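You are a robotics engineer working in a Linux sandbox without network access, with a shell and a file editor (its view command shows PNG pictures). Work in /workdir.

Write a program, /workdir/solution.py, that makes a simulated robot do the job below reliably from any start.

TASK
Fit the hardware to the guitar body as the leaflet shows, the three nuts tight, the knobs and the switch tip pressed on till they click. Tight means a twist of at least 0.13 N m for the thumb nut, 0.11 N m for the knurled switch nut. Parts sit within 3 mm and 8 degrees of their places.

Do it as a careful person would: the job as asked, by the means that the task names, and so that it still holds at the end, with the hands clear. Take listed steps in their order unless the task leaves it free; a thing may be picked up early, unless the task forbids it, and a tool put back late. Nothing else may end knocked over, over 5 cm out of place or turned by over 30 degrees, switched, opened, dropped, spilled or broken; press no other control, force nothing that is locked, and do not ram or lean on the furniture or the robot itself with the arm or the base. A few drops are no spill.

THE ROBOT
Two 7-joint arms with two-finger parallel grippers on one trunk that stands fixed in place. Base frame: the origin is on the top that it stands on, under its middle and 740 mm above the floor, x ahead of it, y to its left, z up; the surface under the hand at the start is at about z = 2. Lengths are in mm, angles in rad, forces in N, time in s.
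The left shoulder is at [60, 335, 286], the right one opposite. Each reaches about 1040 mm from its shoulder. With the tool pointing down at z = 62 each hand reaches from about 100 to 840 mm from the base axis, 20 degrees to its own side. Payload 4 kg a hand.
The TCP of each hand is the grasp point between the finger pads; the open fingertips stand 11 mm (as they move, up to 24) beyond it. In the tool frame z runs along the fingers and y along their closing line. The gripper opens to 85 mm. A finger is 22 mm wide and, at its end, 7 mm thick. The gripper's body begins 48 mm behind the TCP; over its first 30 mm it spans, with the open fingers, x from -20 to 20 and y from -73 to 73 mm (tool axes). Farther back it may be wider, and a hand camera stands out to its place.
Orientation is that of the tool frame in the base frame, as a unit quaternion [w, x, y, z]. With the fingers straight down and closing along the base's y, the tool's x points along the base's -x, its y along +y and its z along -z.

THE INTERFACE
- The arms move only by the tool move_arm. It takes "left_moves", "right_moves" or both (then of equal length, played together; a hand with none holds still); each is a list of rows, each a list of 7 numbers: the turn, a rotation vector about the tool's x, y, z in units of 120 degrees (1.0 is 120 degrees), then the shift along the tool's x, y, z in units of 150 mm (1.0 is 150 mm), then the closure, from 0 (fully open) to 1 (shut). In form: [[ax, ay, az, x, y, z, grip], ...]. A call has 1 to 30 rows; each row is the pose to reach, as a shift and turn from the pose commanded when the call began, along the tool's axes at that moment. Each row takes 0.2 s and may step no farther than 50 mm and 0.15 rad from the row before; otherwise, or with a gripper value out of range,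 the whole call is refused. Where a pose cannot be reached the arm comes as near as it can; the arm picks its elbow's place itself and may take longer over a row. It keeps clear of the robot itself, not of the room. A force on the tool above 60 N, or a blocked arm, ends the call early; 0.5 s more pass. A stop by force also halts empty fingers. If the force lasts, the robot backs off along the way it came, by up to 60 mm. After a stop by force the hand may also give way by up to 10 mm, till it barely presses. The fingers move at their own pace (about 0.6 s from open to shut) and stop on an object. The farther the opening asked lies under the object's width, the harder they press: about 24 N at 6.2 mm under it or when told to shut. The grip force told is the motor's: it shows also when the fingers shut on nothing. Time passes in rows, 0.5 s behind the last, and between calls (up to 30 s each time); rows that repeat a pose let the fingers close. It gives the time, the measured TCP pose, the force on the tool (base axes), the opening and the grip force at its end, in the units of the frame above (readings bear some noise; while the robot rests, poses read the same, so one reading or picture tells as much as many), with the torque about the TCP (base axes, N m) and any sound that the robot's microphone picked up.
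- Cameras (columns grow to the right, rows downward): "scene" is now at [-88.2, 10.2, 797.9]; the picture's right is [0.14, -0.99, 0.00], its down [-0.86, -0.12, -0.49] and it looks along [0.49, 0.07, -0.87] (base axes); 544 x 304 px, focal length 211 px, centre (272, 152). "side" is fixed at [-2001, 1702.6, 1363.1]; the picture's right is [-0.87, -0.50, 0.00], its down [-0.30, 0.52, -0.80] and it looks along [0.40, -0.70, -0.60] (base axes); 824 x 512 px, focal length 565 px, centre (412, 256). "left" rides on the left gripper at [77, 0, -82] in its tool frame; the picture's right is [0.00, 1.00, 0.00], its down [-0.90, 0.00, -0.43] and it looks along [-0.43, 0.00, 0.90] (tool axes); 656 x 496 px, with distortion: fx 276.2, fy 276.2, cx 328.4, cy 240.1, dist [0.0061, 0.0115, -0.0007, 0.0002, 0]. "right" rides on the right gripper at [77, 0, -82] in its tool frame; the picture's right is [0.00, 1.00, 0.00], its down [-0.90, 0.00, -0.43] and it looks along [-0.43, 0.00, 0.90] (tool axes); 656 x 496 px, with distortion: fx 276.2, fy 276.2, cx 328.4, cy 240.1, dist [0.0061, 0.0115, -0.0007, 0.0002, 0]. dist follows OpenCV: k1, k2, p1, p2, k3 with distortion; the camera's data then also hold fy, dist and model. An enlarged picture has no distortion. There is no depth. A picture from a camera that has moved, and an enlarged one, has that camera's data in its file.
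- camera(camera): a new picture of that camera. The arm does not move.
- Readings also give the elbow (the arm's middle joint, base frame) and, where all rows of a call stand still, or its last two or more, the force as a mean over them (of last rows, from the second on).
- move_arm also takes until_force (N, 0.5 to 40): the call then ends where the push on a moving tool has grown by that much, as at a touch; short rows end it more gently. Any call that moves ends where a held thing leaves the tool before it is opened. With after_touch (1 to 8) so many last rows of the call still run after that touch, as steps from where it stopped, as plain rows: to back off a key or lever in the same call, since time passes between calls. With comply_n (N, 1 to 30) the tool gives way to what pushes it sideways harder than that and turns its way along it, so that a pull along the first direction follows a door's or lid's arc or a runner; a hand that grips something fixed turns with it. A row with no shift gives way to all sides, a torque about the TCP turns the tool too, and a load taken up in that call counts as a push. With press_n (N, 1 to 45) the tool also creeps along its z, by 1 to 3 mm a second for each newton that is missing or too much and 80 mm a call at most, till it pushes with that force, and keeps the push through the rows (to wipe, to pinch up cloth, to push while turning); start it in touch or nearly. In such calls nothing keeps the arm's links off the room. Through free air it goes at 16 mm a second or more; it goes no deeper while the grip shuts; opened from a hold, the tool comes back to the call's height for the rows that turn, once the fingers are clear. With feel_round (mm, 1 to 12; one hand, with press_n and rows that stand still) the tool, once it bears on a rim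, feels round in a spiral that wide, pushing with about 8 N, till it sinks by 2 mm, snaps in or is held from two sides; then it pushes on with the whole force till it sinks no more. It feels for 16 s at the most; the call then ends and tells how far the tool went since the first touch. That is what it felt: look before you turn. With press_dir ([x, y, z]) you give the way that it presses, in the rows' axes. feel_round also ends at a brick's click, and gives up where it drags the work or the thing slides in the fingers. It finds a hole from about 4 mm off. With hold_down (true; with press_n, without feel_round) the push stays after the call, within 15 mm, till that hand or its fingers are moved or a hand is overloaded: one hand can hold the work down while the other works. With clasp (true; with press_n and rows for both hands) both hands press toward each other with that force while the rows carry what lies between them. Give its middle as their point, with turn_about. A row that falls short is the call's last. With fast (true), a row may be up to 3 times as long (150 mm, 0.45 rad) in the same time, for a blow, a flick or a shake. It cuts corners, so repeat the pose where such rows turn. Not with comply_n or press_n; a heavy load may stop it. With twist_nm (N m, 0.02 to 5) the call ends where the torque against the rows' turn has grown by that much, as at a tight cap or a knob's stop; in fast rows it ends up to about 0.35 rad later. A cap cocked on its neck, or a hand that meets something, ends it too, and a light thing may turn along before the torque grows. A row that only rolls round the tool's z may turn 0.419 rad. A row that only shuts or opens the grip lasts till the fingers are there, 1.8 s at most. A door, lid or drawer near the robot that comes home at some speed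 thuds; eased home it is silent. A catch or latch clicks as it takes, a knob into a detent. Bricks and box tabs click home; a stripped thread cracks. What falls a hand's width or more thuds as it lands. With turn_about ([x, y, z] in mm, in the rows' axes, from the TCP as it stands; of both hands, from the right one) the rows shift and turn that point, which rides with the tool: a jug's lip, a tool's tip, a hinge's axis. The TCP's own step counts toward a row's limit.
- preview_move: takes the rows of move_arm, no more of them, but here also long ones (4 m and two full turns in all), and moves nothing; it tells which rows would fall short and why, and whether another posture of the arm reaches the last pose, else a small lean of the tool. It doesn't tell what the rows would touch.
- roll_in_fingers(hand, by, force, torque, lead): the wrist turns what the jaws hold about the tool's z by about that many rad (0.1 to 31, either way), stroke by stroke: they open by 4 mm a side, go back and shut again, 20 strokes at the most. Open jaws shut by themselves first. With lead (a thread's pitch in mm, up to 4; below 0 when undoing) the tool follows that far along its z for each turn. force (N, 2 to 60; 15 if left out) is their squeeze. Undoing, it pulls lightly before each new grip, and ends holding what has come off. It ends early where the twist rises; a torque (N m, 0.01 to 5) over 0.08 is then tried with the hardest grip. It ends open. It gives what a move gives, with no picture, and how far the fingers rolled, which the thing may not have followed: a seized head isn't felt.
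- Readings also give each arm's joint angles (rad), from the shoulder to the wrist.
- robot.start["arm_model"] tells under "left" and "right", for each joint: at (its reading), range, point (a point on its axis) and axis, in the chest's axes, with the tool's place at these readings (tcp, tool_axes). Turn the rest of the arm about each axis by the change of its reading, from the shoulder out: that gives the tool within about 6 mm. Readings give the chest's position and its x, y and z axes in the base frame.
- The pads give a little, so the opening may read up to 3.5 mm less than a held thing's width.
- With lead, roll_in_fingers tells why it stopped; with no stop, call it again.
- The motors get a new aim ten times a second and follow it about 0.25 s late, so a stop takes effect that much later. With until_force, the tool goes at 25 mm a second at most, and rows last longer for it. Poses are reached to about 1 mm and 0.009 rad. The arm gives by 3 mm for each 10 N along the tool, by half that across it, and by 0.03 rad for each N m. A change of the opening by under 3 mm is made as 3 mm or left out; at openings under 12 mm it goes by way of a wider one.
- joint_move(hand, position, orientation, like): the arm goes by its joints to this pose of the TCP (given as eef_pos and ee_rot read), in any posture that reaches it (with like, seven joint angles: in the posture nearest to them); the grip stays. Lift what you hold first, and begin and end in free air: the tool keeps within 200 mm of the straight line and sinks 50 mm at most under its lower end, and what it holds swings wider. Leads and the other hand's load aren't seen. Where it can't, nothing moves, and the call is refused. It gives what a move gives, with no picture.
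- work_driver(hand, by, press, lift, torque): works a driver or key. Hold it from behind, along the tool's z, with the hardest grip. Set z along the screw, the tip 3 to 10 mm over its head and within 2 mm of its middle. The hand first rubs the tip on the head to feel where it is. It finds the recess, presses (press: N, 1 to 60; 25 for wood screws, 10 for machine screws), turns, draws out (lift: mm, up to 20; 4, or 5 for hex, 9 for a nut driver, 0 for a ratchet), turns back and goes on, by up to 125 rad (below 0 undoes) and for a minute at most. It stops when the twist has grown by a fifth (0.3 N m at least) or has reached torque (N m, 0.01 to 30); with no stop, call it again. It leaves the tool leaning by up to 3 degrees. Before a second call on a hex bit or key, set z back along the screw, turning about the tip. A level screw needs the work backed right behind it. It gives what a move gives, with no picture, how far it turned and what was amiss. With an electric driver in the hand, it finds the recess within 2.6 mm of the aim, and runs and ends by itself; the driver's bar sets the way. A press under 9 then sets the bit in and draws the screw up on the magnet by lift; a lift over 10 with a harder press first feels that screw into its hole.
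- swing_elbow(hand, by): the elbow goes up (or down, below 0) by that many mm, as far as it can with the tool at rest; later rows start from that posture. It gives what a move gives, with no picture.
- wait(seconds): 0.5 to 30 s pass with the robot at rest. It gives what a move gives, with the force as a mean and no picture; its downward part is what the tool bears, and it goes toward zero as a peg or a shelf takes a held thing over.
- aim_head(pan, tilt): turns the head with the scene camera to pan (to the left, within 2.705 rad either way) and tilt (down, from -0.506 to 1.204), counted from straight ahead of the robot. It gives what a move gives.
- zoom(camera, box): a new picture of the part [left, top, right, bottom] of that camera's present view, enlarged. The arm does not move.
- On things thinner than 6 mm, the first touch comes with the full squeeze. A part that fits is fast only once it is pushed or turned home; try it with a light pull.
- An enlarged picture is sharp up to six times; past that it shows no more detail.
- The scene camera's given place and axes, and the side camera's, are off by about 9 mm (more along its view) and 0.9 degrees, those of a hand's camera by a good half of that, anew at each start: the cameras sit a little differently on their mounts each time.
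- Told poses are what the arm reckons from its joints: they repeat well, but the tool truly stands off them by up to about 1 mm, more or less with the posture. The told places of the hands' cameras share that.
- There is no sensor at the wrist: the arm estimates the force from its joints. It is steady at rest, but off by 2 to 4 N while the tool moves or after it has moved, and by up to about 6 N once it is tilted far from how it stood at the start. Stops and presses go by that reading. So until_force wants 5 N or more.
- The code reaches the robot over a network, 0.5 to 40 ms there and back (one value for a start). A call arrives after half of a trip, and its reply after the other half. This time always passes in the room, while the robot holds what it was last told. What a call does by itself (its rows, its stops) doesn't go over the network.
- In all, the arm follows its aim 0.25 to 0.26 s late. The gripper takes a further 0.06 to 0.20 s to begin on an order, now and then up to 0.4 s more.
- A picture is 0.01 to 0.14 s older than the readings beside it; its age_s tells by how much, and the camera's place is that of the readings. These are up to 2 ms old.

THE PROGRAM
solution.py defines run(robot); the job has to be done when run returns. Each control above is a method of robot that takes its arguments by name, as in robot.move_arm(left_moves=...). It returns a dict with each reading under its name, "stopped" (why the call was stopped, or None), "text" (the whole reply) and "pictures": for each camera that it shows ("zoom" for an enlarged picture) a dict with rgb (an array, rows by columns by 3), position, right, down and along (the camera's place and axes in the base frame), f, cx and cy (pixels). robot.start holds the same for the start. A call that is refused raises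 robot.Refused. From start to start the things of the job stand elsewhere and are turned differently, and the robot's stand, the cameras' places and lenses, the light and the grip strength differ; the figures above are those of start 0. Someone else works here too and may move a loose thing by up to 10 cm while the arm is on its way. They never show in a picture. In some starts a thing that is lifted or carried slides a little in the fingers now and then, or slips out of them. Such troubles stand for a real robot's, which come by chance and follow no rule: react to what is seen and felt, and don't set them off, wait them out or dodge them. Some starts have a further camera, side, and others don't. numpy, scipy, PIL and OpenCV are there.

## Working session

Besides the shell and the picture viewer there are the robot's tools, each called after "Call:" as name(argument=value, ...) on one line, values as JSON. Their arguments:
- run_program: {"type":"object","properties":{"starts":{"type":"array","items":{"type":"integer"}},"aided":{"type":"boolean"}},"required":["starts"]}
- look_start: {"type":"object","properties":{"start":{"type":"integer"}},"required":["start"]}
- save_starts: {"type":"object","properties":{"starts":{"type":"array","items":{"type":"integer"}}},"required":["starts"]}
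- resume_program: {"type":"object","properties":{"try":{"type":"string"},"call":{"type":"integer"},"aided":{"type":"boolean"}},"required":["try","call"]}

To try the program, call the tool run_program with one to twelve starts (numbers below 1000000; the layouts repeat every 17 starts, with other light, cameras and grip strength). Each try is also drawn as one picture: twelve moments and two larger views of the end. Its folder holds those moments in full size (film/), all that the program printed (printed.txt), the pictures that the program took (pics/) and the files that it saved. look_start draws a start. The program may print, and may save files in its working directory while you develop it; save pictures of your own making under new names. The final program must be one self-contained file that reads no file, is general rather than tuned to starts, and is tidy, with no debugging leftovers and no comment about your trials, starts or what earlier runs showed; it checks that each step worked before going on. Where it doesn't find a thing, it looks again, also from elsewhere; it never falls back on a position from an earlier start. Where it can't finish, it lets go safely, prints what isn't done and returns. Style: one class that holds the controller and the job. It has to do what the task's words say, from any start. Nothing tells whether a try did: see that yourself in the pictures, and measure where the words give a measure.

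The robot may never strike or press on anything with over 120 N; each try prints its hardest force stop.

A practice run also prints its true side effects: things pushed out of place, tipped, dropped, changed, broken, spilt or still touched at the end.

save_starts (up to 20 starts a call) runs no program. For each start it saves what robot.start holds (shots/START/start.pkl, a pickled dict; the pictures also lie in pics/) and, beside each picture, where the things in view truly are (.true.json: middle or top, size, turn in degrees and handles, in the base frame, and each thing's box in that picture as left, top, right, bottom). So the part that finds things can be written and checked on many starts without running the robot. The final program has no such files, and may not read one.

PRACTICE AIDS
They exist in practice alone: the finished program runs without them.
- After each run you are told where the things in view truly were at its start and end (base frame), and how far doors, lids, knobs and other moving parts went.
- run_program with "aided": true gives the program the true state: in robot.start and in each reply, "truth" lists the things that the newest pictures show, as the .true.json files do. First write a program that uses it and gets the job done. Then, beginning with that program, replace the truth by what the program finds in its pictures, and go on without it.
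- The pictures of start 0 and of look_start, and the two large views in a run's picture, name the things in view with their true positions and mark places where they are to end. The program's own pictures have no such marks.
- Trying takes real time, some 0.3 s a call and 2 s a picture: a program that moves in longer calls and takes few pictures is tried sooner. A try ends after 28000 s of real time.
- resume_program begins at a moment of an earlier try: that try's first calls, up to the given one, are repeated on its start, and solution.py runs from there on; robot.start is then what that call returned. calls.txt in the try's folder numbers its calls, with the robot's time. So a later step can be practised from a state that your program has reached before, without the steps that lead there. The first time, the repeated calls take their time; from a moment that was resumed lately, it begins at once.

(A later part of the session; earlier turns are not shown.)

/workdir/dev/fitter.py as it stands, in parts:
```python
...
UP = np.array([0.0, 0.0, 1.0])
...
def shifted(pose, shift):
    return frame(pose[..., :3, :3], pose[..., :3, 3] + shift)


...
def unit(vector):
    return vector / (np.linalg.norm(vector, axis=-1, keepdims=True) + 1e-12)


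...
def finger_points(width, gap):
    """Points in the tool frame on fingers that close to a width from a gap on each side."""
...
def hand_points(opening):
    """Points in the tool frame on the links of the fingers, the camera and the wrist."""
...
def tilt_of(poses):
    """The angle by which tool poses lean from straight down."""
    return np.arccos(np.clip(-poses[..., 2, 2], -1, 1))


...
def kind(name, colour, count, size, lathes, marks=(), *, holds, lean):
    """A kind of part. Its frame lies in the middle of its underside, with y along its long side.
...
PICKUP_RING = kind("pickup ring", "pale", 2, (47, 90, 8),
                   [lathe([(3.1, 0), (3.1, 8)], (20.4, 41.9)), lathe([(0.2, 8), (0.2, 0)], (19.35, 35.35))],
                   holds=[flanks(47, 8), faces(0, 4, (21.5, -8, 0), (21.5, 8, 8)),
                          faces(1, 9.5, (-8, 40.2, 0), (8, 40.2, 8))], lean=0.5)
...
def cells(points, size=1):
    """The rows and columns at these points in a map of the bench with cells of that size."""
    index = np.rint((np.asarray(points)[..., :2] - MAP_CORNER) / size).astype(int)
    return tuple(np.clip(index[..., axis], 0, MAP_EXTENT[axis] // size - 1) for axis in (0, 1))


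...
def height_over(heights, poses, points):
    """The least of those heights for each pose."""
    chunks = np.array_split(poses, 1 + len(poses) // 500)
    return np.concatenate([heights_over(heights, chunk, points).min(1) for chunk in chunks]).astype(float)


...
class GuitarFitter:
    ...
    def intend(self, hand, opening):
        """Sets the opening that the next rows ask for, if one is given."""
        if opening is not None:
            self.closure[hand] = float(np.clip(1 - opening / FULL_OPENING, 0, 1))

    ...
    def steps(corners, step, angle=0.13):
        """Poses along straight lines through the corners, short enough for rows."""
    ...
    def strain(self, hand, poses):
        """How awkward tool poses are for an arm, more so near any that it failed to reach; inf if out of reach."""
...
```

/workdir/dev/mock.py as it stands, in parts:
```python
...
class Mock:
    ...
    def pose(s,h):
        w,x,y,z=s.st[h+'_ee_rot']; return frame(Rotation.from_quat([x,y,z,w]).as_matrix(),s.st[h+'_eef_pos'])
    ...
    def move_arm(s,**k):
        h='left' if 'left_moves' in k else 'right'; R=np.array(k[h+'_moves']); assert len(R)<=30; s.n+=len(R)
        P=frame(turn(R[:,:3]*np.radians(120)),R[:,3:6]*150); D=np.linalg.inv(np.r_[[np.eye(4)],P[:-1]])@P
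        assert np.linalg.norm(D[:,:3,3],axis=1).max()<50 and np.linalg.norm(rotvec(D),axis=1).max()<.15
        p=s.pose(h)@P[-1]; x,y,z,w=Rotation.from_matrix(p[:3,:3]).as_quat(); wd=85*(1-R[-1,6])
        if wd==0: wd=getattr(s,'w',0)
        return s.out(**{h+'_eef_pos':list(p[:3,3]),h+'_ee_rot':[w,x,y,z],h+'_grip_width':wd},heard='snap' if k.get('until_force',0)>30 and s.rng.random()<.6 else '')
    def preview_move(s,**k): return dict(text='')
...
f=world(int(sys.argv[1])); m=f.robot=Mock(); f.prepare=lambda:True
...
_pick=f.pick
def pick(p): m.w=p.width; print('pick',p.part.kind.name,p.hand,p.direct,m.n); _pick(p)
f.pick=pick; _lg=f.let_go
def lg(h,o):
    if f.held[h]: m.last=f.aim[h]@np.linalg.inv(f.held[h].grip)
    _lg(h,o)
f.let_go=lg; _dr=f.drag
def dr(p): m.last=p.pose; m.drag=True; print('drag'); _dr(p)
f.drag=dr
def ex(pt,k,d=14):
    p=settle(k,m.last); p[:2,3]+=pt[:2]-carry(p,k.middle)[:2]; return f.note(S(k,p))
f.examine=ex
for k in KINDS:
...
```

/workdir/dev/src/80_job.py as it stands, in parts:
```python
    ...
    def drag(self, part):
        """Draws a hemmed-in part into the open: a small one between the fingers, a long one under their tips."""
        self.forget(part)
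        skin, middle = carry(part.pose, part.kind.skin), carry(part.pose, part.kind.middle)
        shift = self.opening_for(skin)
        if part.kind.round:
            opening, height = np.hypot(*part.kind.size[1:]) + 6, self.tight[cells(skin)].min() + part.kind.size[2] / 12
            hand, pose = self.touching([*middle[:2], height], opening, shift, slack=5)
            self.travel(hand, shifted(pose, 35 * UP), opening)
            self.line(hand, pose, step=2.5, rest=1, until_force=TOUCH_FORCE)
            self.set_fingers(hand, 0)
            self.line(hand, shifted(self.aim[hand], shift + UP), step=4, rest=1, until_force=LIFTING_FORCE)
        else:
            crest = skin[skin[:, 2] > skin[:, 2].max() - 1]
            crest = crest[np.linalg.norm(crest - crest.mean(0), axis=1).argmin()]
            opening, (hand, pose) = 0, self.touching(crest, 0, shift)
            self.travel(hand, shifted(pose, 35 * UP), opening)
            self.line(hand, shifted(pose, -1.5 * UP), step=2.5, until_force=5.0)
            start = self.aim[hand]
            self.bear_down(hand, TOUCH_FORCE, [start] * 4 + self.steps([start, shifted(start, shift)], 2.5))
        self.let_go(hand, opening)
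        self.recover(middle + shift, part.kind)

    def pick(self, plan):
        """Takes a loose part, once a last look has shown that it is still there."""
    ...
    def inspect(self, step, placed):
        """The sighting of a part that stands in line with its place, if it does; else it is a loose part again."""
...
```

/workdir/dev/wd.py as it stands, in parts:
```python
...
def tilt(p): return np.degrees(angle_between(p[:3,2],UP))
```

```bash
cd /workdir/dev; python3 - <<'EOF'
def sub(fn, a, b):
    p='src/'+fn; s=open(p).read(); assert s.count(a)==1,(fn,a,s.count(a)); open(p,'w').write(s.replace(a,b))
sub('80_job.py','''        """Draws a hemmed-in part into the open: a small one between the fingers, a long one under their tips."""''',
'''        """Draws a hemmed-in part into the open: between the fingers, by its window, or under the fingertips."""''')
sub('80_job.py','''        if part.kind.round:
            opening, height = np.hypot(*part.kind.size[1:]) + 6, self.tight[cells(skin)].min() + part.kind.size[2] / 12
''','''        if part.kind.round or part.kind is PICKUP_RING:
            opening, slip = (np.hypot(*part.kind.size[1:]) + 6, 0) if part.kind.round else (0, 12 * unit(shift))
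            height = self.tight[cells(skin)].min() + part.kind.size[2] / 12
''')
sub('80_job.py','shifted(self.aim[hand], shift + UP)','shifted(self.aim[hand], shift + slip + UP)')
s=open('mock.py').read()
s=s.replace("def pick(p): m.w=p.width; print('pick',p.part.kind.name,p.hand,p.direct,m.n); _pick(p)","""def pick(p):
    m.w=p.width; m.drag=False
    if p.cost>6 or not p.direct: print(f"pick {p.part.kind.name} {p.part.pose[:3,3].round()} T{tilt(p.part.pose):.0f} {p.hand} w{p.width} direct={p.direct} cost{p.cost:.0f} tilt{np.degrees(tilt_of(p.pose)):.0f} strain{f.strain(p.hand,p.pose):.1f}")
    _pick(p)
_play=f.play
def play(h,poses,opening=None,**k):
    f.intend(h,opening); path=np.array(f.steps([f.aim[h]]+list(poses),8.)); w=f.held[h].width if f.held[h] else 85*(1-f.closure[h])
    r=height_over(f.tight,path,hand_points(w)); r2=height_over(f.tight,path,finger_points(w,0))
    if r.min()<2 or (r2.min()<-4.5 and not k): print('   CLOSE',h,round(r.min()),round(r2.min()),path[r.argmin()][:3,3].round(),path[r2.argmin()][:3,3].round(),len(f.done),[x.function for x in inspect.stack()[1:5]])
    return _play(h,poses,opening,**k)
import inspect; f.play=play""")
s=s.replace("print('drag')","m.w=0; print('drag',p.kind.name,p.pose[:3,3].round())").replace("m.last=p.pose; m.drag=True","m.last=p.pose; m.drag=True")
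s=s.replace("s.rng.random()<.6","s.rng.random()<2")
open('mock.py','w').write(s)
EOF
./build.sh logged.py; export OMP_NUM_THREADS=1 OPENBLAS_NUM_THREADS=1; time (for L in 6 10 0 1 2 3 4 5 7 8 9 12 14 16; do echo $L; done | xargs -P2 -I{} sh -c 'python3 mock.py {} > /tmp/mock{}.txt 2>&1'); for L in 6 10 0 1 2 3 4 5 7 8 9 12 14 16; do echo "== $L"; head -40 /tmp/mock$L.txt | cut -c1-170; done
```

```text
== 6
   CLOSE left 54 -9 [ 195. -225.   55.] [ 195. -225.   55.] 0 ['set_fingers', 'pick', 'pick', 'fetch']
   CLOSE right 44 -19 [ 601. -145.   30.] [ 601. -145.   30.] 1 ['set_fingers', 'pick', 'pick', 'fetch']
pick pickup ring [ 117. -210.   13.] T24 left w47 direct=True cost6 tilt24 strain1.9
   CLOSE left 57 -14 [ 388. -212.   47.] [ 388. -212.   47.] 4 ['set_fingers', 'pick', 'pick', 'fetch']
   CLOSE left 77 -16 [658. 411.  40.] [658. 411.  40.] 5 ['set_fingers', 'pick', 'pick', 'fetch']
   CLOSE left 73 -17 [609. 381.  39.] [609. 381.  39.] 6 ['set_fingers', 'pick', 'pick', 'fetch']
pick tailpiece [532. 354.  10.] T84 left w14 direct=False cost15 tilt11 strain0.1
   CLOSE left 36 -6 [528. 349.  40.] [528. 349.  40.] 7 ['set_fingers', 'pick', 'pick', 'fetch']
   CLOSE right 80 -13 [132. 157.  42.] [132. 157.  42.] 7 ['set_fingers', 'pick', 'pick', 'fetch']
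   CLOSE left 55 -11 [310. 535.  38.] [310. 535.  38.] 8 ['set_fingers', 'pick', 'pick', 'fetch']
pick knurled switch nut [ 543. -162.    1.] T1 right w18.6 direct=False cost4 tilt1 strain0.1
   CLOSE right 61 -6 [ 545. -165.   26.] [ 545. -165.   26.] 9 ['set_fingers', 'pick', 'pick', 'fetch']
   CLOSE right 53 -5 [ 484. -152.   26.] [ 484. -152.   26.] 9 ['set_fingers', 'pick', 'pick', 'fetch']
   CLOSE left 64 -10 [495. 431.  45.] [495. 431.  45.] 10 ['set_fingers', 'pick', 'pick', 'fetch']
pick thumb nut [369. 351.   0.] T1 left w17.8 direct=False cost6 tilt1 strain0.7
   CLOSE left 46 -10 [369. 347.  27.] [369. 347.  27.] 11 ['set_fingers', 'pick', 'pick', 'fetch']
   CLOSE left 64 -10 [468. 408.  44.] [468. 408.  44.] 11 ['set_fingers', 'pick', 'pick', 'fetch']
pick switch tip [ 505. -330.    4.] T88 left w11.4 direct=True cost8 tilt28 strain0.7
   CLOSE left 52 -9 [ 505. -316.   28.] [ 505. -316.   28.] 12 ['set_fingers', 'pick', 'pick', 'fetch']
   CLOSE left 80 -7 [438. -15.  89.] [438. -15.  89.] 12 ['line', 'press_home', 'attempt', '<lambda>']
   CLOSE left 57 -17 [407. 423.  45.] [407. 423.  45.] 13 ['set_fingers', 'pick', 'pick', 'fetch']
   CLOSE right 71 -5 [218. 198.  79.] [218. 198.  79.] 13 ['line', 'press_home', 'attempt', '<lambda>']
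   CLOSE right 55 -17 [253. 380.  45.] [253. 380.  45.] 14 ['set_fingers', 'pick', 'pick', 'fetch']
   CLOSE right 71 -5 [241. 263.  79.] [241. 263.  79.] 14 ['line', 'press_home', 'attempt', '<lambda>']
   CLOSE left 36 -16 [381. 573.  27.] [381. 573.  27.] 15 ['set_fingers', 'pick', 'pick', 'fetch']
   CLOSE right 53 -5 [256. 165.  79.] [256. 165.  79.] 15 ['line', 'press_home', 'attempt', '<lambda>']
   CLOSE left 39 -16 [204. 470.  28.] [204. 470.  28.] 16 ['set_fingers', 'pick', 'pick', 'fetch']
   CLOSE right 51 -5 [262. 225.  79.] [262. 225.  79.] 16 ['line', 'press_home', 'attempt', '<lambda>']
All parts are fitted.
== 10
   CLOSE right 54 -9 [ 430. -416.   55.] [ 430. -416.   55.] 0 ['set_fingers', 'pick', 'pick', 'fetch']
pick humbucker [ 326. -322.   18.] T89 right w70 direct=False cost7 tilt39 strain0.7
   CLOSE right 8 -39 [ 325. -338.   24.] [ 325. -338.   24.] 1 ['set_fingers', 'pick', 'pick', 'fetch']
   CLOSE right 47 -15 [132. 171.  31.] [132. 171.  31.] 1 ['set_fingers', 'pick', 'pick', 'fetch']
pick pickup ring [ 155. -385.   -0.] T1 left w4 direct=False cost10 tilt9 strain2.3
pickup ring: the arm cannot get there
pick pickup ring [ 155. -385.   -0.] T1 left w4 direct=False cost18 tilt9 strain9.3
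pickup ring: the arm cannot get there
drag pickup ring [ 155. -385.   -0.]
drag pickup ring [ 169. -390.   -0.]
drag pickup ring [ 174. -404.   -0.]
pick pickup ring [ 198. -395.   -0.] T0 left w47 direct=True cost12 tilt10 strain6.8
   CLOSE right 57 -15 [ 550. -431.   46.] [ 550. -431.   46.] 4 ['set_fingers', 'pick', 'pick', 'fetch']
   CLOSE left 52 -16 [369. 375.  39.] [369. 375.  39.] 5 ['set_fingers', 'pick', 'pick', 'fetch']
   CLOSE left 51 -16 [376. 334.  39.] [376. 334.  39.] 6 ['set_fingers', 'pick', 'pick', 'fetch']
   CLOSE left 50 -14 [432. 352.  33.] [432. 352.  33.] 7 ['set_fingers', 'pick', 'pick', 'fetch']
   CLOSE left 46 -13 [567. 223.  26.] [567. 223.  26.] 8 ['set_fingers', 'pick', 'pick', 'fetch']
pick knurled switch nut [ 576. -323.   -1.] T1 right w18.6 direct=False cost8 tilt30 strain0.5
   CLOSE right 32 -5 [ 576. -328.   28.] [ 576. -328.   28.] 9 ['set_fingers', 'pick', 'pick', 'fetch']
   CLOSE right 64 -5 [ 436. -424.   44.] [ 436. -424.   44.] 9 ['set_fingers', 'pick', 'pick', 'fetch']
   CLOSE left 63 -10 [477. 240.  43.] [477. 240.  43.] 10 ['set_fingers', 'pick', 'pick', 'fetch']
   CLOSE right 46 -10 [259. 345.  26.] [259. 345.  26.] 11 ['set_fingers', 'pick', 'pick', 'fetch']
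pick switch tip [ 548. -468.   23.] T88 right w11.4 direct=True cost8 tilt28 strain0.8
   CLOSE right 53 -9 [ 535. -463.   46.] [ 535. -463.   46.] 12 ['set_fingers', 'pick', 'pick', 'fetch']
   CLOSE right 80 -7 [ 443. -214.   88.] [ 443. -214.   88.] 12 ['line', 'press_home', 'attempt', '<lambda>']
   CLOSE right 46 -16 [194. 331.  25.] [194. 331.  25.] 13 ['set_fingers', 'pick', 'pick', 'fetch']
   CLOSE right 71 -5 [233.   8.  78.] [233.   8.  78.] 13 ['line', 'press_home', 'attempt', '<lambda>']
pick cream tone knob [310. 162.   9.] T87 left w21.8 direct=False cost9 tilt7 strain0.1
   CLOSE left 16 -18 [308. 144.  26.] [308. 144.  26.] 14 ['set_fingers', 'pick', 'pick', 'fetch']
   CLOSE right 63 -16 [ 437. -442.   43.] [ 437. -442.   43.] 14 ['set_fingers', 'pick', 'pick', 'fetch']
   CLOSE right 71 -5 [259.  73.  78.] [259.  73.  78.] 14 ['line', 'press_home', 'attempt', '<lambda>']
   CLOSE right 63 -15 [202. 221.  26.] [202. 221.  26.] 15 ['set_fingers', 'pick', 'pick', 'fetch']
   CLOSE right 51 -5 [269. -26.  78.] [269. -26.  78.] 15 ['line', 'press_home', 'attempt', '<lambda>']
   CLOSE right 60 -15 [166. 283.  27.] [166. 283.  27.] 16 ['set_fingers', 'pick', 'pick', 'fetch']
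   CLOSE right 46 -5 [279.  34.  78.] [279.  34.  78.] 16 ['line', 'press_home', 'attempt', '<lambda>']
All parts are fitted.
== 0
   CLOSE right 54 -9 [ 564. -281.   37.] [ 564. -281.   37.] 0 ['set_fingers', 'pick', 'pick', 'fetch']
   CLOSE left 46 -20 [ 205. -292.   42.] [ 205. -292.   42.] 1 ['set_fingers', 'pick', 'pick', 'fetch']
   CLOSE right 57 -15 [ 483. -279.   45.] [ 483. -279.   45.] 4 ['set_fingers', 'pick', 'pick', 'fetch']
   CLOSE right 76 -17 [112. 160.  38.] [112. 160.  38.] 5 ['set_fingers', 'pick', 'pick', 'fetch']
   CLOSE right 37 -15 [362. 258.  44.] [362. 258.  44.] 6 ['set_fingers', 'pick', 'pick', 'fetch']
   CLOSE right 57 -6 [401.  69.  72.] [401.  69.  72.] 6 ['set_fingers', 'let_go', 'lg', 'insert']
   CLOSE left 36 -12 [285. 471.  27.] [285. 471.  27.] 7 ['set_fingers', 'pick', 'pick', 'fetch']
pick bridge [164. 357.  -1.] T1 right w14 direct=False cost12 tilt60 strain0.8
   CLOSE right 8 -11 [175. 321.  22.] [175. 321.  22.] 8 ['set_fingers', 'pick', 'pick', 'fetch']
   CLOSE left 64 -13 [422. 332.  44.] [422. 332.  44.] 8 ['set_fingers', 'pick', 'pick', 'fetch']
pick knurled switch nut [ 216. -409.   -1.] T1 left w18.6 direct=False cost6 tilt21 strain0.8
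   CLOSE left 56 -6 [ 217. -409.   27.] [ 217. -409.   27.] 9 ['set_fingers', 'pick', 'pick', 'fetch']
   CLOSE right 64 -5 [ 404. -328.   44.] [ 404. -328.   44.] 9 ['set_fingers', 'pick', 'pick', 'fetch']
   CLOSE right 63 -10 [155. 195.  26.] [155. 195.  26.] 10 ['set_fingers', 'pick', 'pick', 'fetch']
   CLOSE right 64 -10 [182. 128.  26.] [182. 128.  26.] 11 ['set_fingers', 'pick', 'pick', 'fetch']
drag switch tip [ 444. -233.    5.]
pick switch tip [ 415. -204.    5.] T90 left w17 direct=False cost14 tilt0 strain0.1
   CLOSE left 18 -9 [ 424. -207.   26.] [ 424. -207.   26.] 12 ['set_fingers', 'pick', 'pick', 'fetch']
pick switch tip [ 148. -232.    5.] T90 left w11.4 direct=True cost7 tilt60 strain0.3
   CLOSE left 13 -9 [ 148. -210.   23.] [ 148. -210.   23.] 12 ['set_fingers', 'pick', 'pick', 'fetch']
   CLOSE left 74 -7 [ 457. -111.   89.] [ 457. -111.   89.] 12 ['line', 'press_home', 'attempt', '<lambda>']
   CLOSE left 63 -16 [565. 312.  25.] [565. 312.  25.] 13 ['set_fingers', 'pick', 'pick', 'fetch']
   CLOSE left 58 -5 [234.  99.  79.] [234.  99.  79.] 13 ['line', 'press_home', 'attempt', '<lambda>']
   CLOSE right 60 -16 [250. 332.  44.] [250. 332.  44.] 14 ['set_fingers', 'pick', 'pick', 'fetch']
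   CLOSE right 71 -5 [256. 165.  79.] [256. 165.  79.] 14 ['line', 'press_home', 'attempt', '<lambda>']
   CLOSE right 41 -19 [413. 244.  25.] [413. 244.  25.] 15 ['set_fingers', 'pick', 'pick', 'fetch']
   CLOSE right 52 -5 [272.  67.  79.] [272.  67.  79.] 15 ['line', 'press_home', 'attempt', '<lambda>']
   CLOSE right 61 -15 [292. 342.  45.] [292. 342.  45.] 16 ['set_fingers', 'pick', 'pick', 'fetch']
   CLOSE right 46 -5 [278. 127.  79.] [278. 127.  79.] 16 ['line', 'press_home', 'attempt', '<lambda>']
All parts are fitted.
== 1
   CLOSE right 47 -15 [ 388. -230.   31.] [ 388. -230.   31.] 0 ['set_fingers', 'pick', 'pick', 'fetch']
   CLOSE left 55 -10 [ 209. -101.   47.] [ 209. -101.   47.] 1 ['set_fingers', 'pick', 'pick', 'fetch']
   CLOSE left 57 -15 [505. -79.  46.] [505. -79.  46.] 4 ['set_fingers', 'pick', 'pick', 'fetch']
   CLOSE left 73 -16 [578. 630.  40.] [578. 630.  40.] 5 ['set_fingers', 'pick', 'pick', 'fetch']
   CLOSE left 73 -16 [ 83. 566.  39.] [ 83. 566.  39.] 6 ['set_fingers', 'pick', 'pick', 'fetch']
   CLOSE left 52 -11 [536. 540.  42.] [536. 540.  42.] 7 ['set_fingers', 'pick', 'pick', 'fetch']
pick bridge [150. 468.  -1.] T8 right w14 direct=True cost9 tilt21 strain2.5
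   CLOSE right 51 -12 [155. 459.  28.] [155. 459.  28.] 8 ['set_fingers', 'pick', 'pick', 'fetch']
   CLOSE right 63 -5 [ 583. -139.   26.] [ 583. -139.   26.] 9 ['set_fingers', 'pick', 'pick', 'fetch']
pick thumb nut [393. 559.  18.] T0 left w17.8 direct=False cost5 tilt0 strain0.0
   CLOSE left 64 -10 [393. 559.  44.] [393. 559.  44.] 10 ['set_fingers', 'pick', 'pick', 'fetch']
   CLOSE right 64 -10 [180.   8.  26.] [180.   8.  26.] 10 ['set_fingers', 'pick', 'pick', 'fetch']
   CLOSE left 63 -10 [422. 506.  44.] [422. 506.  44.] 11 ['set_fingers', 'pick', 'pick', 'fetch']
   CLOSE left 46 -16 [404. 648.  26.] [404. 648.  26.] 12 ['set_fingers', 'pick', 'pick', 'fetch']
   CLOSE left 80 -7 [431.  90.  89.] [431.  90.  89.] 12 ['line', 'press_home', 'attempt', '<lambda>']
   CLOSE left 25 -17 [198. 653.  27.] [198. 653.  27.] 13 ['set_fingers', 'pick', 'pick', 'fetch']
   CLOSE right 58 -5 [194. 282.  79.] [194. 282.  79.] 13 ['line', 'press_home', 'attempt', '<lambda>']
pick cream tone knob [484. 445.  18.] T149 left w21.8 direct=False cost17 tilt9 strain0.2
   CLOSE left 52 -19 [484. 435.  30.] [484. 435.  30.] 14 ['set_fingers', 'pick', 'pick', 'fetch']
   CLOSE right 37 -21 [453. -98.  44.] [453. -98.  44.] 14 ['set_fingers', 'pick', 'pick', 'fetch']
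   CLOSE right 64 -6 [210. 349.  79.] [210. 349.  79.] 14 ['line', 'press_home', 'attempt', '<lambda>']
   CLOSE left 48 -16 [298. 638.  27.] [298. 638.  27.] 15 ['set_fingers', 'pick', 'pick', 'fetch']
   CLOSE right 71 -5 [234. 253.  79.] [234. 253.  79.] 15 ['line', 'press_home', 'attempt', '<lambda>']
   CLOSE left 49 -15 [468. 643.  28.] [468. 643.  28.] 16 ['set_fingers', 'pick', 'pick', 'fetch']
   CLOSE right 51 -5 [235. 313.  79.] [235. 313.  79.] 16 ['line', 'press_home', 'attempt', '<lambda>']
All parts are fitted.
== 2
   CLOSE right 47 -15 [ 574. -394.   31.] [ 574. -394.   31.] 0 ['set_fingers', 'pick', 'pick', 'fetch']
   CLOSE left 47 -15 [ 153. -198.   31.] [ 153. -198.   31.] 1 ['set_fingers', 'pick', 'pick', 'fetch']
   CLOSE right 57 -15 [ 503. -276.   46.] [ 503. -276.   46.] 4 ['set_fingers', 'pick', 'pick', 'fetch']
   CLOSE left 76 -17 [546. 440.  38.] [546. 440.  38.] 5 ['set_fingers', 'pick', 'pick', 'fetch']
   CLOSE left 55 -16 [597. 264.  39.] [597. 264.  39.] 6 ['set_fingers', 'pick', 'pick', 'fetch']
   CLOSE left 52 -15 [539. 295.  40.] [539. 295.  40.] 7 ['set_fingers', 'pick', 'pick', 'fetch']
   CLOSE left 40 -13 [337. 457.  27.] [337. 457.  27.] 8 ['set_fingers', 'pick', 'pick', 'fetch']
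pick knurled switch nut [ 604. -265.   -0.] T1 right w18.6 direct=False cost6 tilt19 strain0.3
   CLOSE right 57 -6 [ 604. -266.   27.] [ 604. -266.   27.] 9 ['set_fingers', 'pick', 'pick', 'fetch']
   CLOSE right 64 -5 [ 452. -312.   44.] [ 452. -312.   44.] 9 ['set_fingers', 'pick', 'pick', 'fetch']
pick thumb nut [178. 337.   1.] T0 right w17.8 direct=False cost5 tilt10 strain0.3
   CLOSE right 43 -11 [178. 337.  27.] [178. 337.  27.] 10 ['set_fingers', 'pick', 'pick', 'fetch']
   CLOSE right 19 -10 [164. 135.  26.] [164. 135.  26.] 10 ['set_fingers', 'pick', 'pick', 'fetch']
pick thumb nut [459. 416.  -0.] T1 left w17.8 direct=False cost5 tilt1 strain0.1
   CLOSE left 46 -10 [459. 420.  26.] [459. 420.  26.] 11 ['set_fingers', 'pick', 'pick', 'fetch']
   CLOSE left 64 -10 [420. 312.  44.] [420. 312.  44.] 11 ['set_fingers', 'pick', 'pick', 'fetch']
pick switch tip [ 288. -403.    5.] T89 left w17 direct=False cost16 tilt20 strain0.3
   CLOSE left 39 -9 [ 280. -406.   28.] [ 280. -406.   28.] 12 ['set_fingers', 'pick', 'pick', 'fetch']
   CLOSE left 13 -10 [ 152. -180.   23.] [ 152. -180.   23.] 12 ['set_fingers', 'pick', 'pick', 'fetch']
   CLOSE left 74 -7 [ 457. -113.   88.] [ 457. -113.   88.] 12 ['line', 'press_home', 'attempt', '<lambda>']
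   CLOSE left 60 -16 [314. 330.  44.] [314. 330.  44.] 13 ['set_fingers', 'pick', 'pick', 'fetch']
   CLOSE left 58 -5 [235.  97.  78.] [235.  97.  78.] 13 ['line', 'press_home', 'attempt', '<lambda>']
   CLOSE left 32 -16 [207. 396.  28.] [207. 396.  28.] 14 ['set_fingers', 'pick', 'pick', 'fetch']
   CLOSE right 71 -5 [257. 163.  78.] [257. 163.  78.] 14 ['line', 'press_home', 'attempt', '<lambda>']
   CLOSE right 63 -16 [273. 277.  43.] [273. 277.  43.] 15 ['set_fingers', 'pick', 'pick', 'fetch']
   CLOSE right 51 -5 [273.  65.  78.] [273.  65.  78.] 15 ['line', 'press_home', 'attempt', '<lambda>']
   CLOSE right 38 -17 [265. 419.  27.] [265. 419.  27.] 16 ['set_fingers', 'pick', 'pick', 'fetch']
   CLOSE right 51 -5 [279. 125.  78.] [279. 125.  78.] 16 ['line', 'press_home', 'attempt', '<lambda>']
All parts are fitted.
== 3
   CLOSE left 54 -9 [ 150. -102.   38.] [ 150. -102.   38.] 0 ['set_fingers', 'pick', 'pick', 'fetch']
   CLOSE left 50 -13 [ 229. -299.   47.] [ 229. -299.   47.] 1 ['set_fingers', 'pick', 'pick', 'fetch']
pick pickup ring [ 530. -285.    9.] T24 right w9.5 direct=False cost4 tilt4 strain0.2
   CLOSE right 52 -16 [ 564. -262.   30.] [ 564. -262.   30.] 3 ['set_fingers', 'pick', 'pick', 'fetch']
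   CLOSE right 17 -5 [199.  21.  27.] [199.  21.  27.] 3 ['set_fingers', 'let_go', 'lg', 'set_down']
   CLOSE right 57 -15 [ 487. -177.   46.] [ 487. -177.   46.] 4 ['set_fingers', 'pick', 'pick', 'fetch']
   CLOSE left 64 -16 [418. 512.  44.] [418. 512.  44.] 5 ['set_fingers', 'pick', 'pick', 'fetch']
   CLOSE left 56 -7 [327. 168.  71.] [327. 168.  71.] 5 ['set_fingers', 'let_go', 'lg', 'insert']
   CLOSE left 59 -17 [130. 437.  39.] [130. 437.  39.] 6 ['set_fingers', 'pick', 'pick', 'fetch']
< truncated lines 166-275 >
...  CLOSE right 46 -16 [167. 117.  26.] [167. 117.  26.] 15 ['set_fingers', 'pick', 'pick', 'fetch']
   CLOSE right 51 -5 [272.  66.  79.] [272.  66.  79.] 15 ['line', 'press_home', 'attempt', '<lambda>']
   CLOSE left 49 -15 [583. 300.  27.] [583. 300.  27.] 16 ['set_fingers', 'pick', 'pick', 'fetch']
   CLOSE left 51 -5 [278. 126.  79.] [278. 126.  79.] 16 ['line', 'press_home', 'attempt', '<lambda>']
All parts are fitted.
== 8
   CLOSE right 47 -15 [ 574. -358.   30.] [ 574. -358.   30.] 0 ['set_fingers', 'pick', 'pick', 'fetch']
   CLOSE right 48 -12 [ 290. -432.   36.] [ 290. -432.   36.] 1 ['set_fingers', 'pick', 'pick', 'fetch']
   CLOSE right 57 -15 [ 482. -279.   45.] [ 482. -279.   45.] 4 ['set_fingers', 'pick', 'pick', 'fetch']
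   CLOSE right 76 -17 [181. 234.  38.] [181. 234.  38.] 5 ['set_fingers', 'pick', 'pick', 'fetch']
   CLOSE right 72 -17 [259. 185.  40.] [259. 185.  40.] 6 ['set_fingers', 'pick', 'pick', 'fetch']
pick tailpiece [501. 450.  10.] T91 left w14 direct=False cost8 tilt1 strain0.0
   CLOSE left 57 -7 [502. 457.  37.] [502. 457.  37.] 7 ['set_fingers', 'pick', 'pick', 'fetch']
   CLOSE right 80 -13 [176. 218.  42.] [176. 218.  42.] 7 ['set_fingers', 'pick', 'pick', 'fetch']
pick bridge [506. 210.   1.] T7 left w14 direct=True cost10 tilt31 strain0.4
   CLOSE left 31 -10 [514. 245.  30.] [514. 245.  30.] 8 ['set_fingers', 'pick', 'pick', 'fetch']
   CLOSE right 63 -5 [ 393. -340.   44.] [ 393. -340.   44.] 9 ['set_fingers', 'pick', 'pick', 'fetch']
   CLOSE right 48 -10 [312. 212.  28.] [312. 212.  28.] 10 ['set_fingers', 'pick', 'pick', 'fetch']
pick thumb nut [192. 408.  -1.] T1 right w17.8 direct=False cost6 tilt20 strain0.0
   CLOSE right 57 -10 [192. 407.  28.] [192. 407.  28.] 11 ['set_fingers', 'pick', 'pick', 'fetch']
   CLOSE right 64 -10 [420. 200.  26.] [420. 200.  26.] 11 ['set_fingers', 'pick', 'pick', 'fetch']
pick switch tip [ 323. -237.    5.] T87 left w17 direct=False cost19 tilt3 strain0.0
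   CLOSE left 43 -9 [ 329. -228.   26.] [ 329. -228.   26.] 12 ['set_fingers', 'pick', 'pick', 'fetch']
pick switch tip [388. 376.  22.] T90 right w11.4 direct=True cost7 tilt60 strain0.0
   CLOSE right 12 -9 [377. 357.  40.] [377. 357.  40.] 12 ['set_fingers', 'pick', 'pick', 'fetch']
   CLOSE right 74 -7 [403.  80.  89.] [403.  80.  89.] 12 ['line', 'press_home', 'attempt', '<lambda>']
   CLOSE left 64 -18 [358. 218.  26.] [358. 218.  26.] 13 ['set_fingers', 'pick', 'pick', 'fetch']
   CLOSE left 71 -5 [ 190. -139.   79.] [ 190. -139.   79.] 13 ['line', 'press_home', 'attempt', '<lambda>']
   CLOSE left 45 -16 [434. 262.  25.] [434. 262.  25.] 14 ['set_fingers', 'pick', 'pick', 'fetch']
   CLOSE left 71 -5 [ 124. -116.   79.] [ 124. -116.   79.] 14 ['line', 'press_home', 'attempt', '<lambda>']
   CLOSE left 63 -16 [359. 448.  25.] [359. 448.  25.] 15 ['set_fingers', 'pick', 'pick', 'fetch']
   CLOSE left 71 -5 [ 222. -101.   79.] [ 222. -101.   79.] 15 ['line', 'press_home', 'attempt', '<lambda>']
   CLOSE right 61 -15 [174. 296.  27.] [174. 296.  27.] 16 ['set_fingers', 'pick', 'pick', 'fetch']
   CLOSE right 51 -5 [162. -95.  79.] [162. -95.  79.] 16 ['line', 'press_home', 'attempt', '<lambda>']
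All parts are fitted.
== 9
   CLOSE right 47 -15 [ 587. -338.   31.] [ 587. -338.   31.] 0 ['set_fingers', 'pick', 'pick', 'fetch']
   CLOSE left 48 -12 [ 252. -329.   53.] [ 252. -329.   53.] 1 ['set_fingers', 'pick', 'pick', 'fetch']
pick pickup ring [ 319. -242.   10.] T27 right w9.5 direct=False cost6 tilt3 strain0.3
   CLOSE right 41 -15 [ 359. -235.   31.] [ 359. -235.   31.] 3 ['set_fingers', 'pick', 'pick', 'fetch']
   CLOSE right 57 -15 [ 473. -282.   46.] [ 473. -282.   46.] 4 ['set_fingers', 'pick', 'pick', 'fetch']
   CLOSE left 77 -17 [434. 241.  39.] [434. 241.  39.] 5 ['set_fingers', 'pick', 'pick', 'fetch']
   CLOSE left 55 -7 [327.  67.  70.] [327.  67.  70.] 5 ['set_fingers', 'let_go', 'lg', 'insert']
pick bridge post [292. 237.   4.] T72 right w17.6 direct=False cost7 tilt12 strain1.1
   CLOSE right 46 -12 [292. 255.  31.] [292. 255.  31.] 6 ['set_fingers', 'pick', 'pick', 'fetch']
   CLOSE right 76 -17 [ 644. -344.   38.] [ 644. -344.   38.] 6 ['set_fingers', 'pick', 'pick', 'fetch']
   CLOSE right 55 -7 [401.  67.  70.] [401.  67.  70.] 6 ['set_fingers', 'let_go', 'lg', 'insert']
   CLOSE left 64 -12 [481. 378.  44.] [481. 378.  44.] 7 ['set_fingers', 'pick', 'pick', 'fetch']
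   CLOSE left 33 -13 [354. 457.  26.] [354. 457.  26.] 8 ['set_fingers', 'pick', 'pick', 'fetch']
pick knurled switch nut [ 179. -324.   -0.] T1 left w18.6 direct=False cost5 tilt1 strain0.3
   CLOSE left 45 -6 [ 184. -330.   25.] [ 184. -330.   25.] 9 ['set_fingers', 'pick', 'pick', 'fetch']
   CLOSE left 64 -5 [164. -56.  26.] [164. -56.  26.] 9 ['set_fingers', 'pick', 'pick', 'fetch']
   CLOSE left 64 -10 [427. 341.  45.] [427. 341.  45.] 10 ['set_fingers', 'pick', 'pick', 'fetch']
   CLOSE left 47 -10 [341. 315.  44.] [341. 315.  44.] 11 ['set_fingers', 'pick', 'pick', 'fetch']
pick switch tip [ 322. -433.    5.] T88 right w11.4 direct=True cost8 tilt38 strain0.1
   CLOSE right 14 -8 [ 339. -427.   28.] [ 339. -427.   28.] 12 ['set_fingers', 'pick', 'pick', 'fetch']
   CLOSE right 80 -7 [ 457. -113.   89.] [ 457. -113.   89.] 12 ['line', 'press_home', 'attempt', '<lambda>']
   CLOSE right 63 -16 [151. 166.  25.] [151. 166.  25.] 13 ['set_fingers', 'pick', 'pick', 'fetch']
   CLOSE right 71 -5 [234.  97.  79.] [234.  97.  79.] 13 ['line', 'press_home', 'attempt', '<lambda>']
pick cream tone knob [138. 429.   9.] T85 right w21.8 direct=True cost8 tilt37 strain0.9
   CLOSE right 20 -16 [151. 418.  31.] [151. 418.  31.] 14 ['set_fingers', 'pick', 'pick', 'fetch']
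   CLOSE right 71 -5 [256. 163.  79.] [256. 163.  79.] 14 ['line', 'press_home', 'attempt', '<lambda>']
   CLOSE right 64 -16 [354. 268.  44.] [354. 268.  44.] 15 ['set_fingers', 'pick', 'pick', 'fetch']
   CLOSE right 51 -5 [272.  65.  79.] [272.  65.  79.] 15 ['line', 'press_home', 'attempt', '<lambda>']
   CLOSE left 61 -16 [329. 399.  44.] [329. 399.  44.] 16 ['set_fingers', 'pick', 'pick', 'fetch']
   CLOSE left 51 -5 [278. 125.  79.] [278. 125.  79.] 16 ['line', 'press_home', 'attempt', '<lambda>']
All parts are fitted.
== 12
   CLOSE left 54 -9 [ 176. -251.   37.] [ 176. -251.   37.] 0 ['set_fingers', 'pick', 'pick', 'fetch']
   CLOSE right 54 -9 [ 375. -385.   55.] [ 375. -385.   55.] 1 ['set_fingers', 'pick', 'pick', 'fetch']
pick pickup ring [ 562. -507.   -1.] T1 right w9.5 direct=False cost11 tilt1 strain0.5
   CLOSE right 38 -7 [ 540. -473.   24.] [ 540. -473.   24.] 3 ['set_fingers', 'pick', 'pick', 'fetch']
   CLOSE right 57 -14 [ 558. -341.   46.] [ 558. -341.   46.] 4 ['set_fingers', 'pick', 'pick', 'fetch']
   CLOSE right 77 -17 [159. 223.  39.] [159. 223.  39.] 5 ['set_fingers', 'pick', 'pick', 'fetch']
   CLOSE left 62 -16 [265. 450.  39.] [265. 450.  39.] 6 ['set_fingers', 'pick', 'pick', 'fetch']
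   CLOSE left 64 -12 [470. 294.  45.] [470. 294.  45.] 7 ['set_fingers', 'pick', 'pick', 'fetch']
   CLOSE left 65 -13 [590. 304.  27.] [590. 304.  27.] 8 ['set_fingers', 'pick', 'pick', 'fetch']
pick knurled switch nut [ 189. -410.   -0.] T1 left w18.6 direct=False cost6 tilt21 strain0.6
   CLOSE left 56 -6 [ 190. -410.   28.] [ 190. -410.   28.] 9 ['set_fingers', 'pick', 'pick', 'fetch']
   CLOSE right 64 -5 [ 404. -312.   44.] [ 404. -312.   44.] 9 ['set_fingers', 'pick', 'pick', 'fetch']
pick thumb nut [401. 245.  12.] T164 left w17.8 direct=False cost18 tilt14 strain0.3
   CLOSE left 14 -12 [401. 235.  27.] [401. 235.  27.] 10 ['set_fingers', 'pick', 'pick', 'fetch']
pick thumb nut [484. 328.  26.] T90 right w17.8 direct=False cost8 tilt20 strain0.2
   CLOSE right 57 -13 [476. 314.  45.] [476. 314.  45.] 10 ['set_fingers', 'pick', 'pick', 'fetch']
   CLOSE right 64 -10 [115.  54.  26.] [115.  54.  26.] 10 ['set_fingers', 'pick', 'pick', 'fetch']
pick thumb nut [267. 244.  13.] T160 left w17.8 direct=False cost17 tilt12 strain0.7
   CLOSE left 39 -11 [270. 235.  29.] [270. 235.  29.] 11 ['set_fingers', 'pick', 'pick', 'fetch']
pick thumb nut [ 484. -328.   26.] T90 right w17.8 direct=False cost8 tilt20 strain0.1
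   CLOSE right 56 -13 [ 495. -339.   45.] [ 495. -339.   45.] 11 ['set_fingers', 'pick', 'pick', 'fetch']
   CLOSE left 64 -10 [453. 361.  44.] [453. 361.  44.] 11 ['set_fingers', 'pick', 'pick', 'fetch']
pick switch tip [ 173. -345.    5.] T87 right w11.4 direct=True cost8 tilt37 strain0.1
   CLOSE right 16 -8 [ 190. -353.   28.] [ 190. -353.   28.] 12 ['set_fingers', 'pick', 'pick', 'fetch']
   CLOSE right 80 -7 [ 457. -112.   89.] [ 457. -112.   89.] 12 ['line', 'press_home', 'attempt', '<lambda>']
   CLOSE left 33 -16 [211. 411.  28.] [211. 411.  28.] 13 ['set_fingers', 'pick', 'pick', 'fetch']
   CLOSE left 71 -5 [235.  98.  79.] [235.  98.  79.] 13 ['line', 'press_home', 'attempt', '<lambda>']
   CLOSE right 6 -19 [307. 449.  26.] [307. 449.  26.] 14 ['set_fingers', 'pick', 'pick', 'fetch']
   CLOSE right 71 -5 [257. 164.  79.] [257. 164.  79.] 14 ['line', 'press_home', 'attempt', '<lambda>']
   CLOSE left 46 -16 [441. 459.  26.] [441. 459.  26.] 15 ['set_fingers', 'pick', 'pick', 'fetch']
   CLOSE left 71 -5 [273.  66.  79.] [273.  66.  79.] 15 ['line', 'press_home', 'attempt', '<lambda>']
pick black volume knob [198. 310.  17.] T180 left w21.8 direct=False cost18 tilt40 strain0.0
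   CLOSE left 8 -16 [211. 310.  27.] [211. 310.  27.] 16 ['set_fingers', 'pick', 'pick', 'fetch']
   CLOSE right 32 -18 [474. 311.  45.] [474. 311.  45.] 16 ['set_fingers', 'pick', 'pick', 'fetch']
   CLOSE right 51 -5 [279. 126.  79.] [279. 126.  79.] 16 ['line', 'press_home', 'attempt', '<lambda>']
All parts are fitted.
== 14
   CLOSE right 54 -9 [ 406. -839.   54.] [ 406. -839.   54.] 0 ['set_fingers', 'pick', 'pick', 'fetch']
pick humbucker [  553. -1002.    -2.] T0 right w70 direct=True cost7 tilt30 strain0.6
   CLOSE right 33 -19 [ 549. -998.   28.] [ 549. -998.   28.] 1 ['set_fingers', 'pick', 'pick', 'fetch']
pick pickup ring [  229. -1041.    -1.] T0 right w4 direct=False cost7 tilt0 strain2.2
   CLOSE right 52 -7 [  222. -1021.    25.] [  222. -1021.    25.] 3 ['set_fingers', 'pick', 'pick', 'fetch']
   CLOSE right 57 -14 [ 489. -856.   46.] [ 489. -856.   46.] 4 ['set_fingers', 'pick', 'pick', 'fetch']
   CLOSE right 50 -16 [ 191. -128.   39.] [ 191. -128.   39.] 5 ['set_fingers', 'pick', 'pick', 'fetch']
   CLOSE right 42 -17 [ 200. -274.   39.] [ 200. -274.   39.] 6 ['set_fingers', 'pick', 'pick', 'fetch']
pick tailpiece [ 434. -143.    9.] T91 right w14 direct=False cost8 tilt1 strain0.1
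   CLOSE right 72 -9 [ 439. -138.   35.] [ 439. -138.   35.] 7 ['set_fingers', 'pick', 'pick', 'fetch']
   CLOSE right 80 -13 [ 116. -893.   42.] [ 116. -893.   42.] 7 ['set_fingers', 'pick', 'pick', 'fetch']
   CLOSE right 46 -16 [ 297. -352.   40.] [ 297. -352.   40.] 8 ['set_fingers', 'pick', 'pick', 'fetch']
   CLOSE right 64 -5 [ 326. -834.   44.] [ 326. -834.   44.] 9 ['set_fingers', 'pick', 'pick', 'fetch']
   CLOSE right 46 -10 [ 392. -246.   44.] [ 392. -246.   44.] 10 ['set_fingers', 'pick', 'pick', 'fetch']
pick thumb nut [ 166. -384.    0.] T1 right w17.8 direct=False cost6 tilt39 strain0.1
   CLOSE right 28 -11 [ 174. -384.   27.] [ 174. -384.   27.] 11 ['set_fingers', 'pick', 'pick', 'fetch']
   CLOSE right 60 -10 [ 228. -776.   26.] [ 228. -776.   26.] 11 ['set_fingers', 'pick', 'pick', 'fetch']
   CLOSE right 46 -16 [ 468. -776.   26.] [ 468. -776.   26.] 12 ['set_fingers', 'pick', 'pick', 'fetch']
   CLOSE right 80 -7 [  99. -683.   88.] [  99. -683.   88.] 12 ['line', 'press_home', 'attempt', '<lambda>']
   CLOSE right 46 -16 [ 549. -252.   25.] [ 549. -252.   25.] 13 ['set_fingers', 'pick', 'pick', 'fetch']
   CLOSE right 71 -5 [ 315. -467.   78.] [ 315. -467.   78.] 13 ['line', 'press_home', 'attempt', '<lambda>']
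   CLOSE right 44 -18 [ 465. -361.   26.] [ 465. -361.   26.] 14 ['set_fingers', 'pick', 'pick', 'fetch']
   CLOSE right 71 -5 [ 380. -491.   78.] [ 380. -491.   78.] 14 ['line', 'press_home', 'attempt', '<lambda>']
   CLOSE right 63 -16 [ 434. -269.   43.] [ 434. -269.   43.] 15 ['set_fingers', 'pick', 'pick', 'fetch']
   CLOSE right 51 -5 [ 282. -504.   78.] [ 282. -504.   78.] 15 ['line', 'press_home', 'attempt', '<lambda>']
   CLOSE right 63 -16 [ 380. -301.   43.] [ 380. -301.   43.] 16 ['set_fingers', 'pick', 'pick', 'fetch']
   CLOSE right 47 -5 [ 342. -512.   78.] [ 342. -512.   78.] 16 ['line', 'press_home', 'attempt', '<lambda>']
All parts are fitted.
== 16
   CLOSE right 45 -19 [ 293. -465.   47.] [ 293. -465.   47.] 0 ['set_fingers', 'pick', 'pick', 'fetch']
   CLOSE right 44 -19 [ 193. -556.   29.] [ 193. -556.   29.] 1 ['set_fingers', 'pick', 'pick', 'fetch']
   CLOSE right 57 -15 [ 482. -479.   46.] [ 482. -479.   46.] 4 ['set_fingers', 'pick', 'pick', 'fetch']
   CLOSE right 75 -17 [82. 75. 38.] [82. 75. 38.] 5 ['set_fingers', 'pick', 'pick', 'fetch']
   CLOSE right 71 -17 [290.  40.  38.] [290.  40.  38.] 6 ['set_fingers', 'pick', 'pick', 'fetch']
   CLOSE right 63 -12 [165.  87.  26.] [165.  87.  26.] 7 ['set_fingers', 'pick', 'pick', 'fetch']
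pick bridge [220. 257.   5.] T91 right w11 direct=False cost8 tilt1 strain0.1
   CLOSE left 78 -17 [ 148. -189.   40.] [ 148. -189.   40.] 8 ['set_fingers', 'pick', 'pick', 'fetch']
   CLOSE right 63 -5 [ 547. -590.   26.] [ 547. -590.   26.] 9 ['set_fingers', 'pick', 'pick', 'fetch']
   CLOSE right 62 -10 [260. 109.  43.] [260. 109.  43.] 10 ['set_fingers', 'pick', 'pick', 'fetch']
   CLOSE left 62 -10 [154. -85.  25.] [154. -85.  25.] 11 ['set_fingers', 'pick', 'pick', 'fetch']
pick switch tip [ 599. -528.    5.] T88 right w17 direct=False cost15 tilt2 strain0.0
   CLOSE right 63 -8 [ 601. -521.   27.] [ 601. -521.   27.] 12 ['set_fingers', 'pick', 'pick', 'fetch']
pick switch tip [ 356. -504.   22.] T90 left w11.4 direct=True cost10 tilt40 strain1.1
   CLOSE left 44 -8 [ 356. -484.   45.] [ 356. -484.   45.] 12 ['set_fingers', 'pick', 'pick', 'fetch']
   CLOSE right 80 -7 [ 456. -313.   89.] [ 456. -313.   89.] 12 ['line', 'press_home', 'attempt', '<lambda>']
   CLOSE left 64 -16 [468. 107.  44.] [468. 107.  44.] 13 ['set_fingers', 'pick', 'pick', 'fetch']
   CLOSE left 58 -5 [ 234. -103.   79.] [ 234. -103.   79.] 13 ['line', 'press_home', 'attempt', '<lambda>']
   CLOSE right 47 -16 [355. 228.  25.] [355. 228.  25.] 14 ['set_fingers', 'pick', 'pick', 'fetch']
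   CLOSE right 71 -5 [256. -37.  79.] [256. -37.  79.] 14 ['line', 'press_home', 'attempt', '<lambda>']
   CLOSE left 46 -15 [406. 233.  26.] [406. 233.  26.] 15 ['set_fingers', 'pick', 'pick', 'fetch']
   CLOSE left 53 -5 [ 272. -135.   79.] [ 272. -135.   79.] 15 ['line', 'press_home', 'attempt', '<lambda>']
   CLOSE left 45 -16 [500.  41.  25.] [500.  41.  25.] 16 ['set_fingers', 'pick', 'pick', 'fetch']
   CLOSE left 51 -5 [278. -75.  79.] [278. -75.  79.] 16 ['line', 'press_home', 'attempt', '<lambda>']
All parts are fitted.
real	3m45.355s
user	7m1.850s
sys	0m6.628s
```

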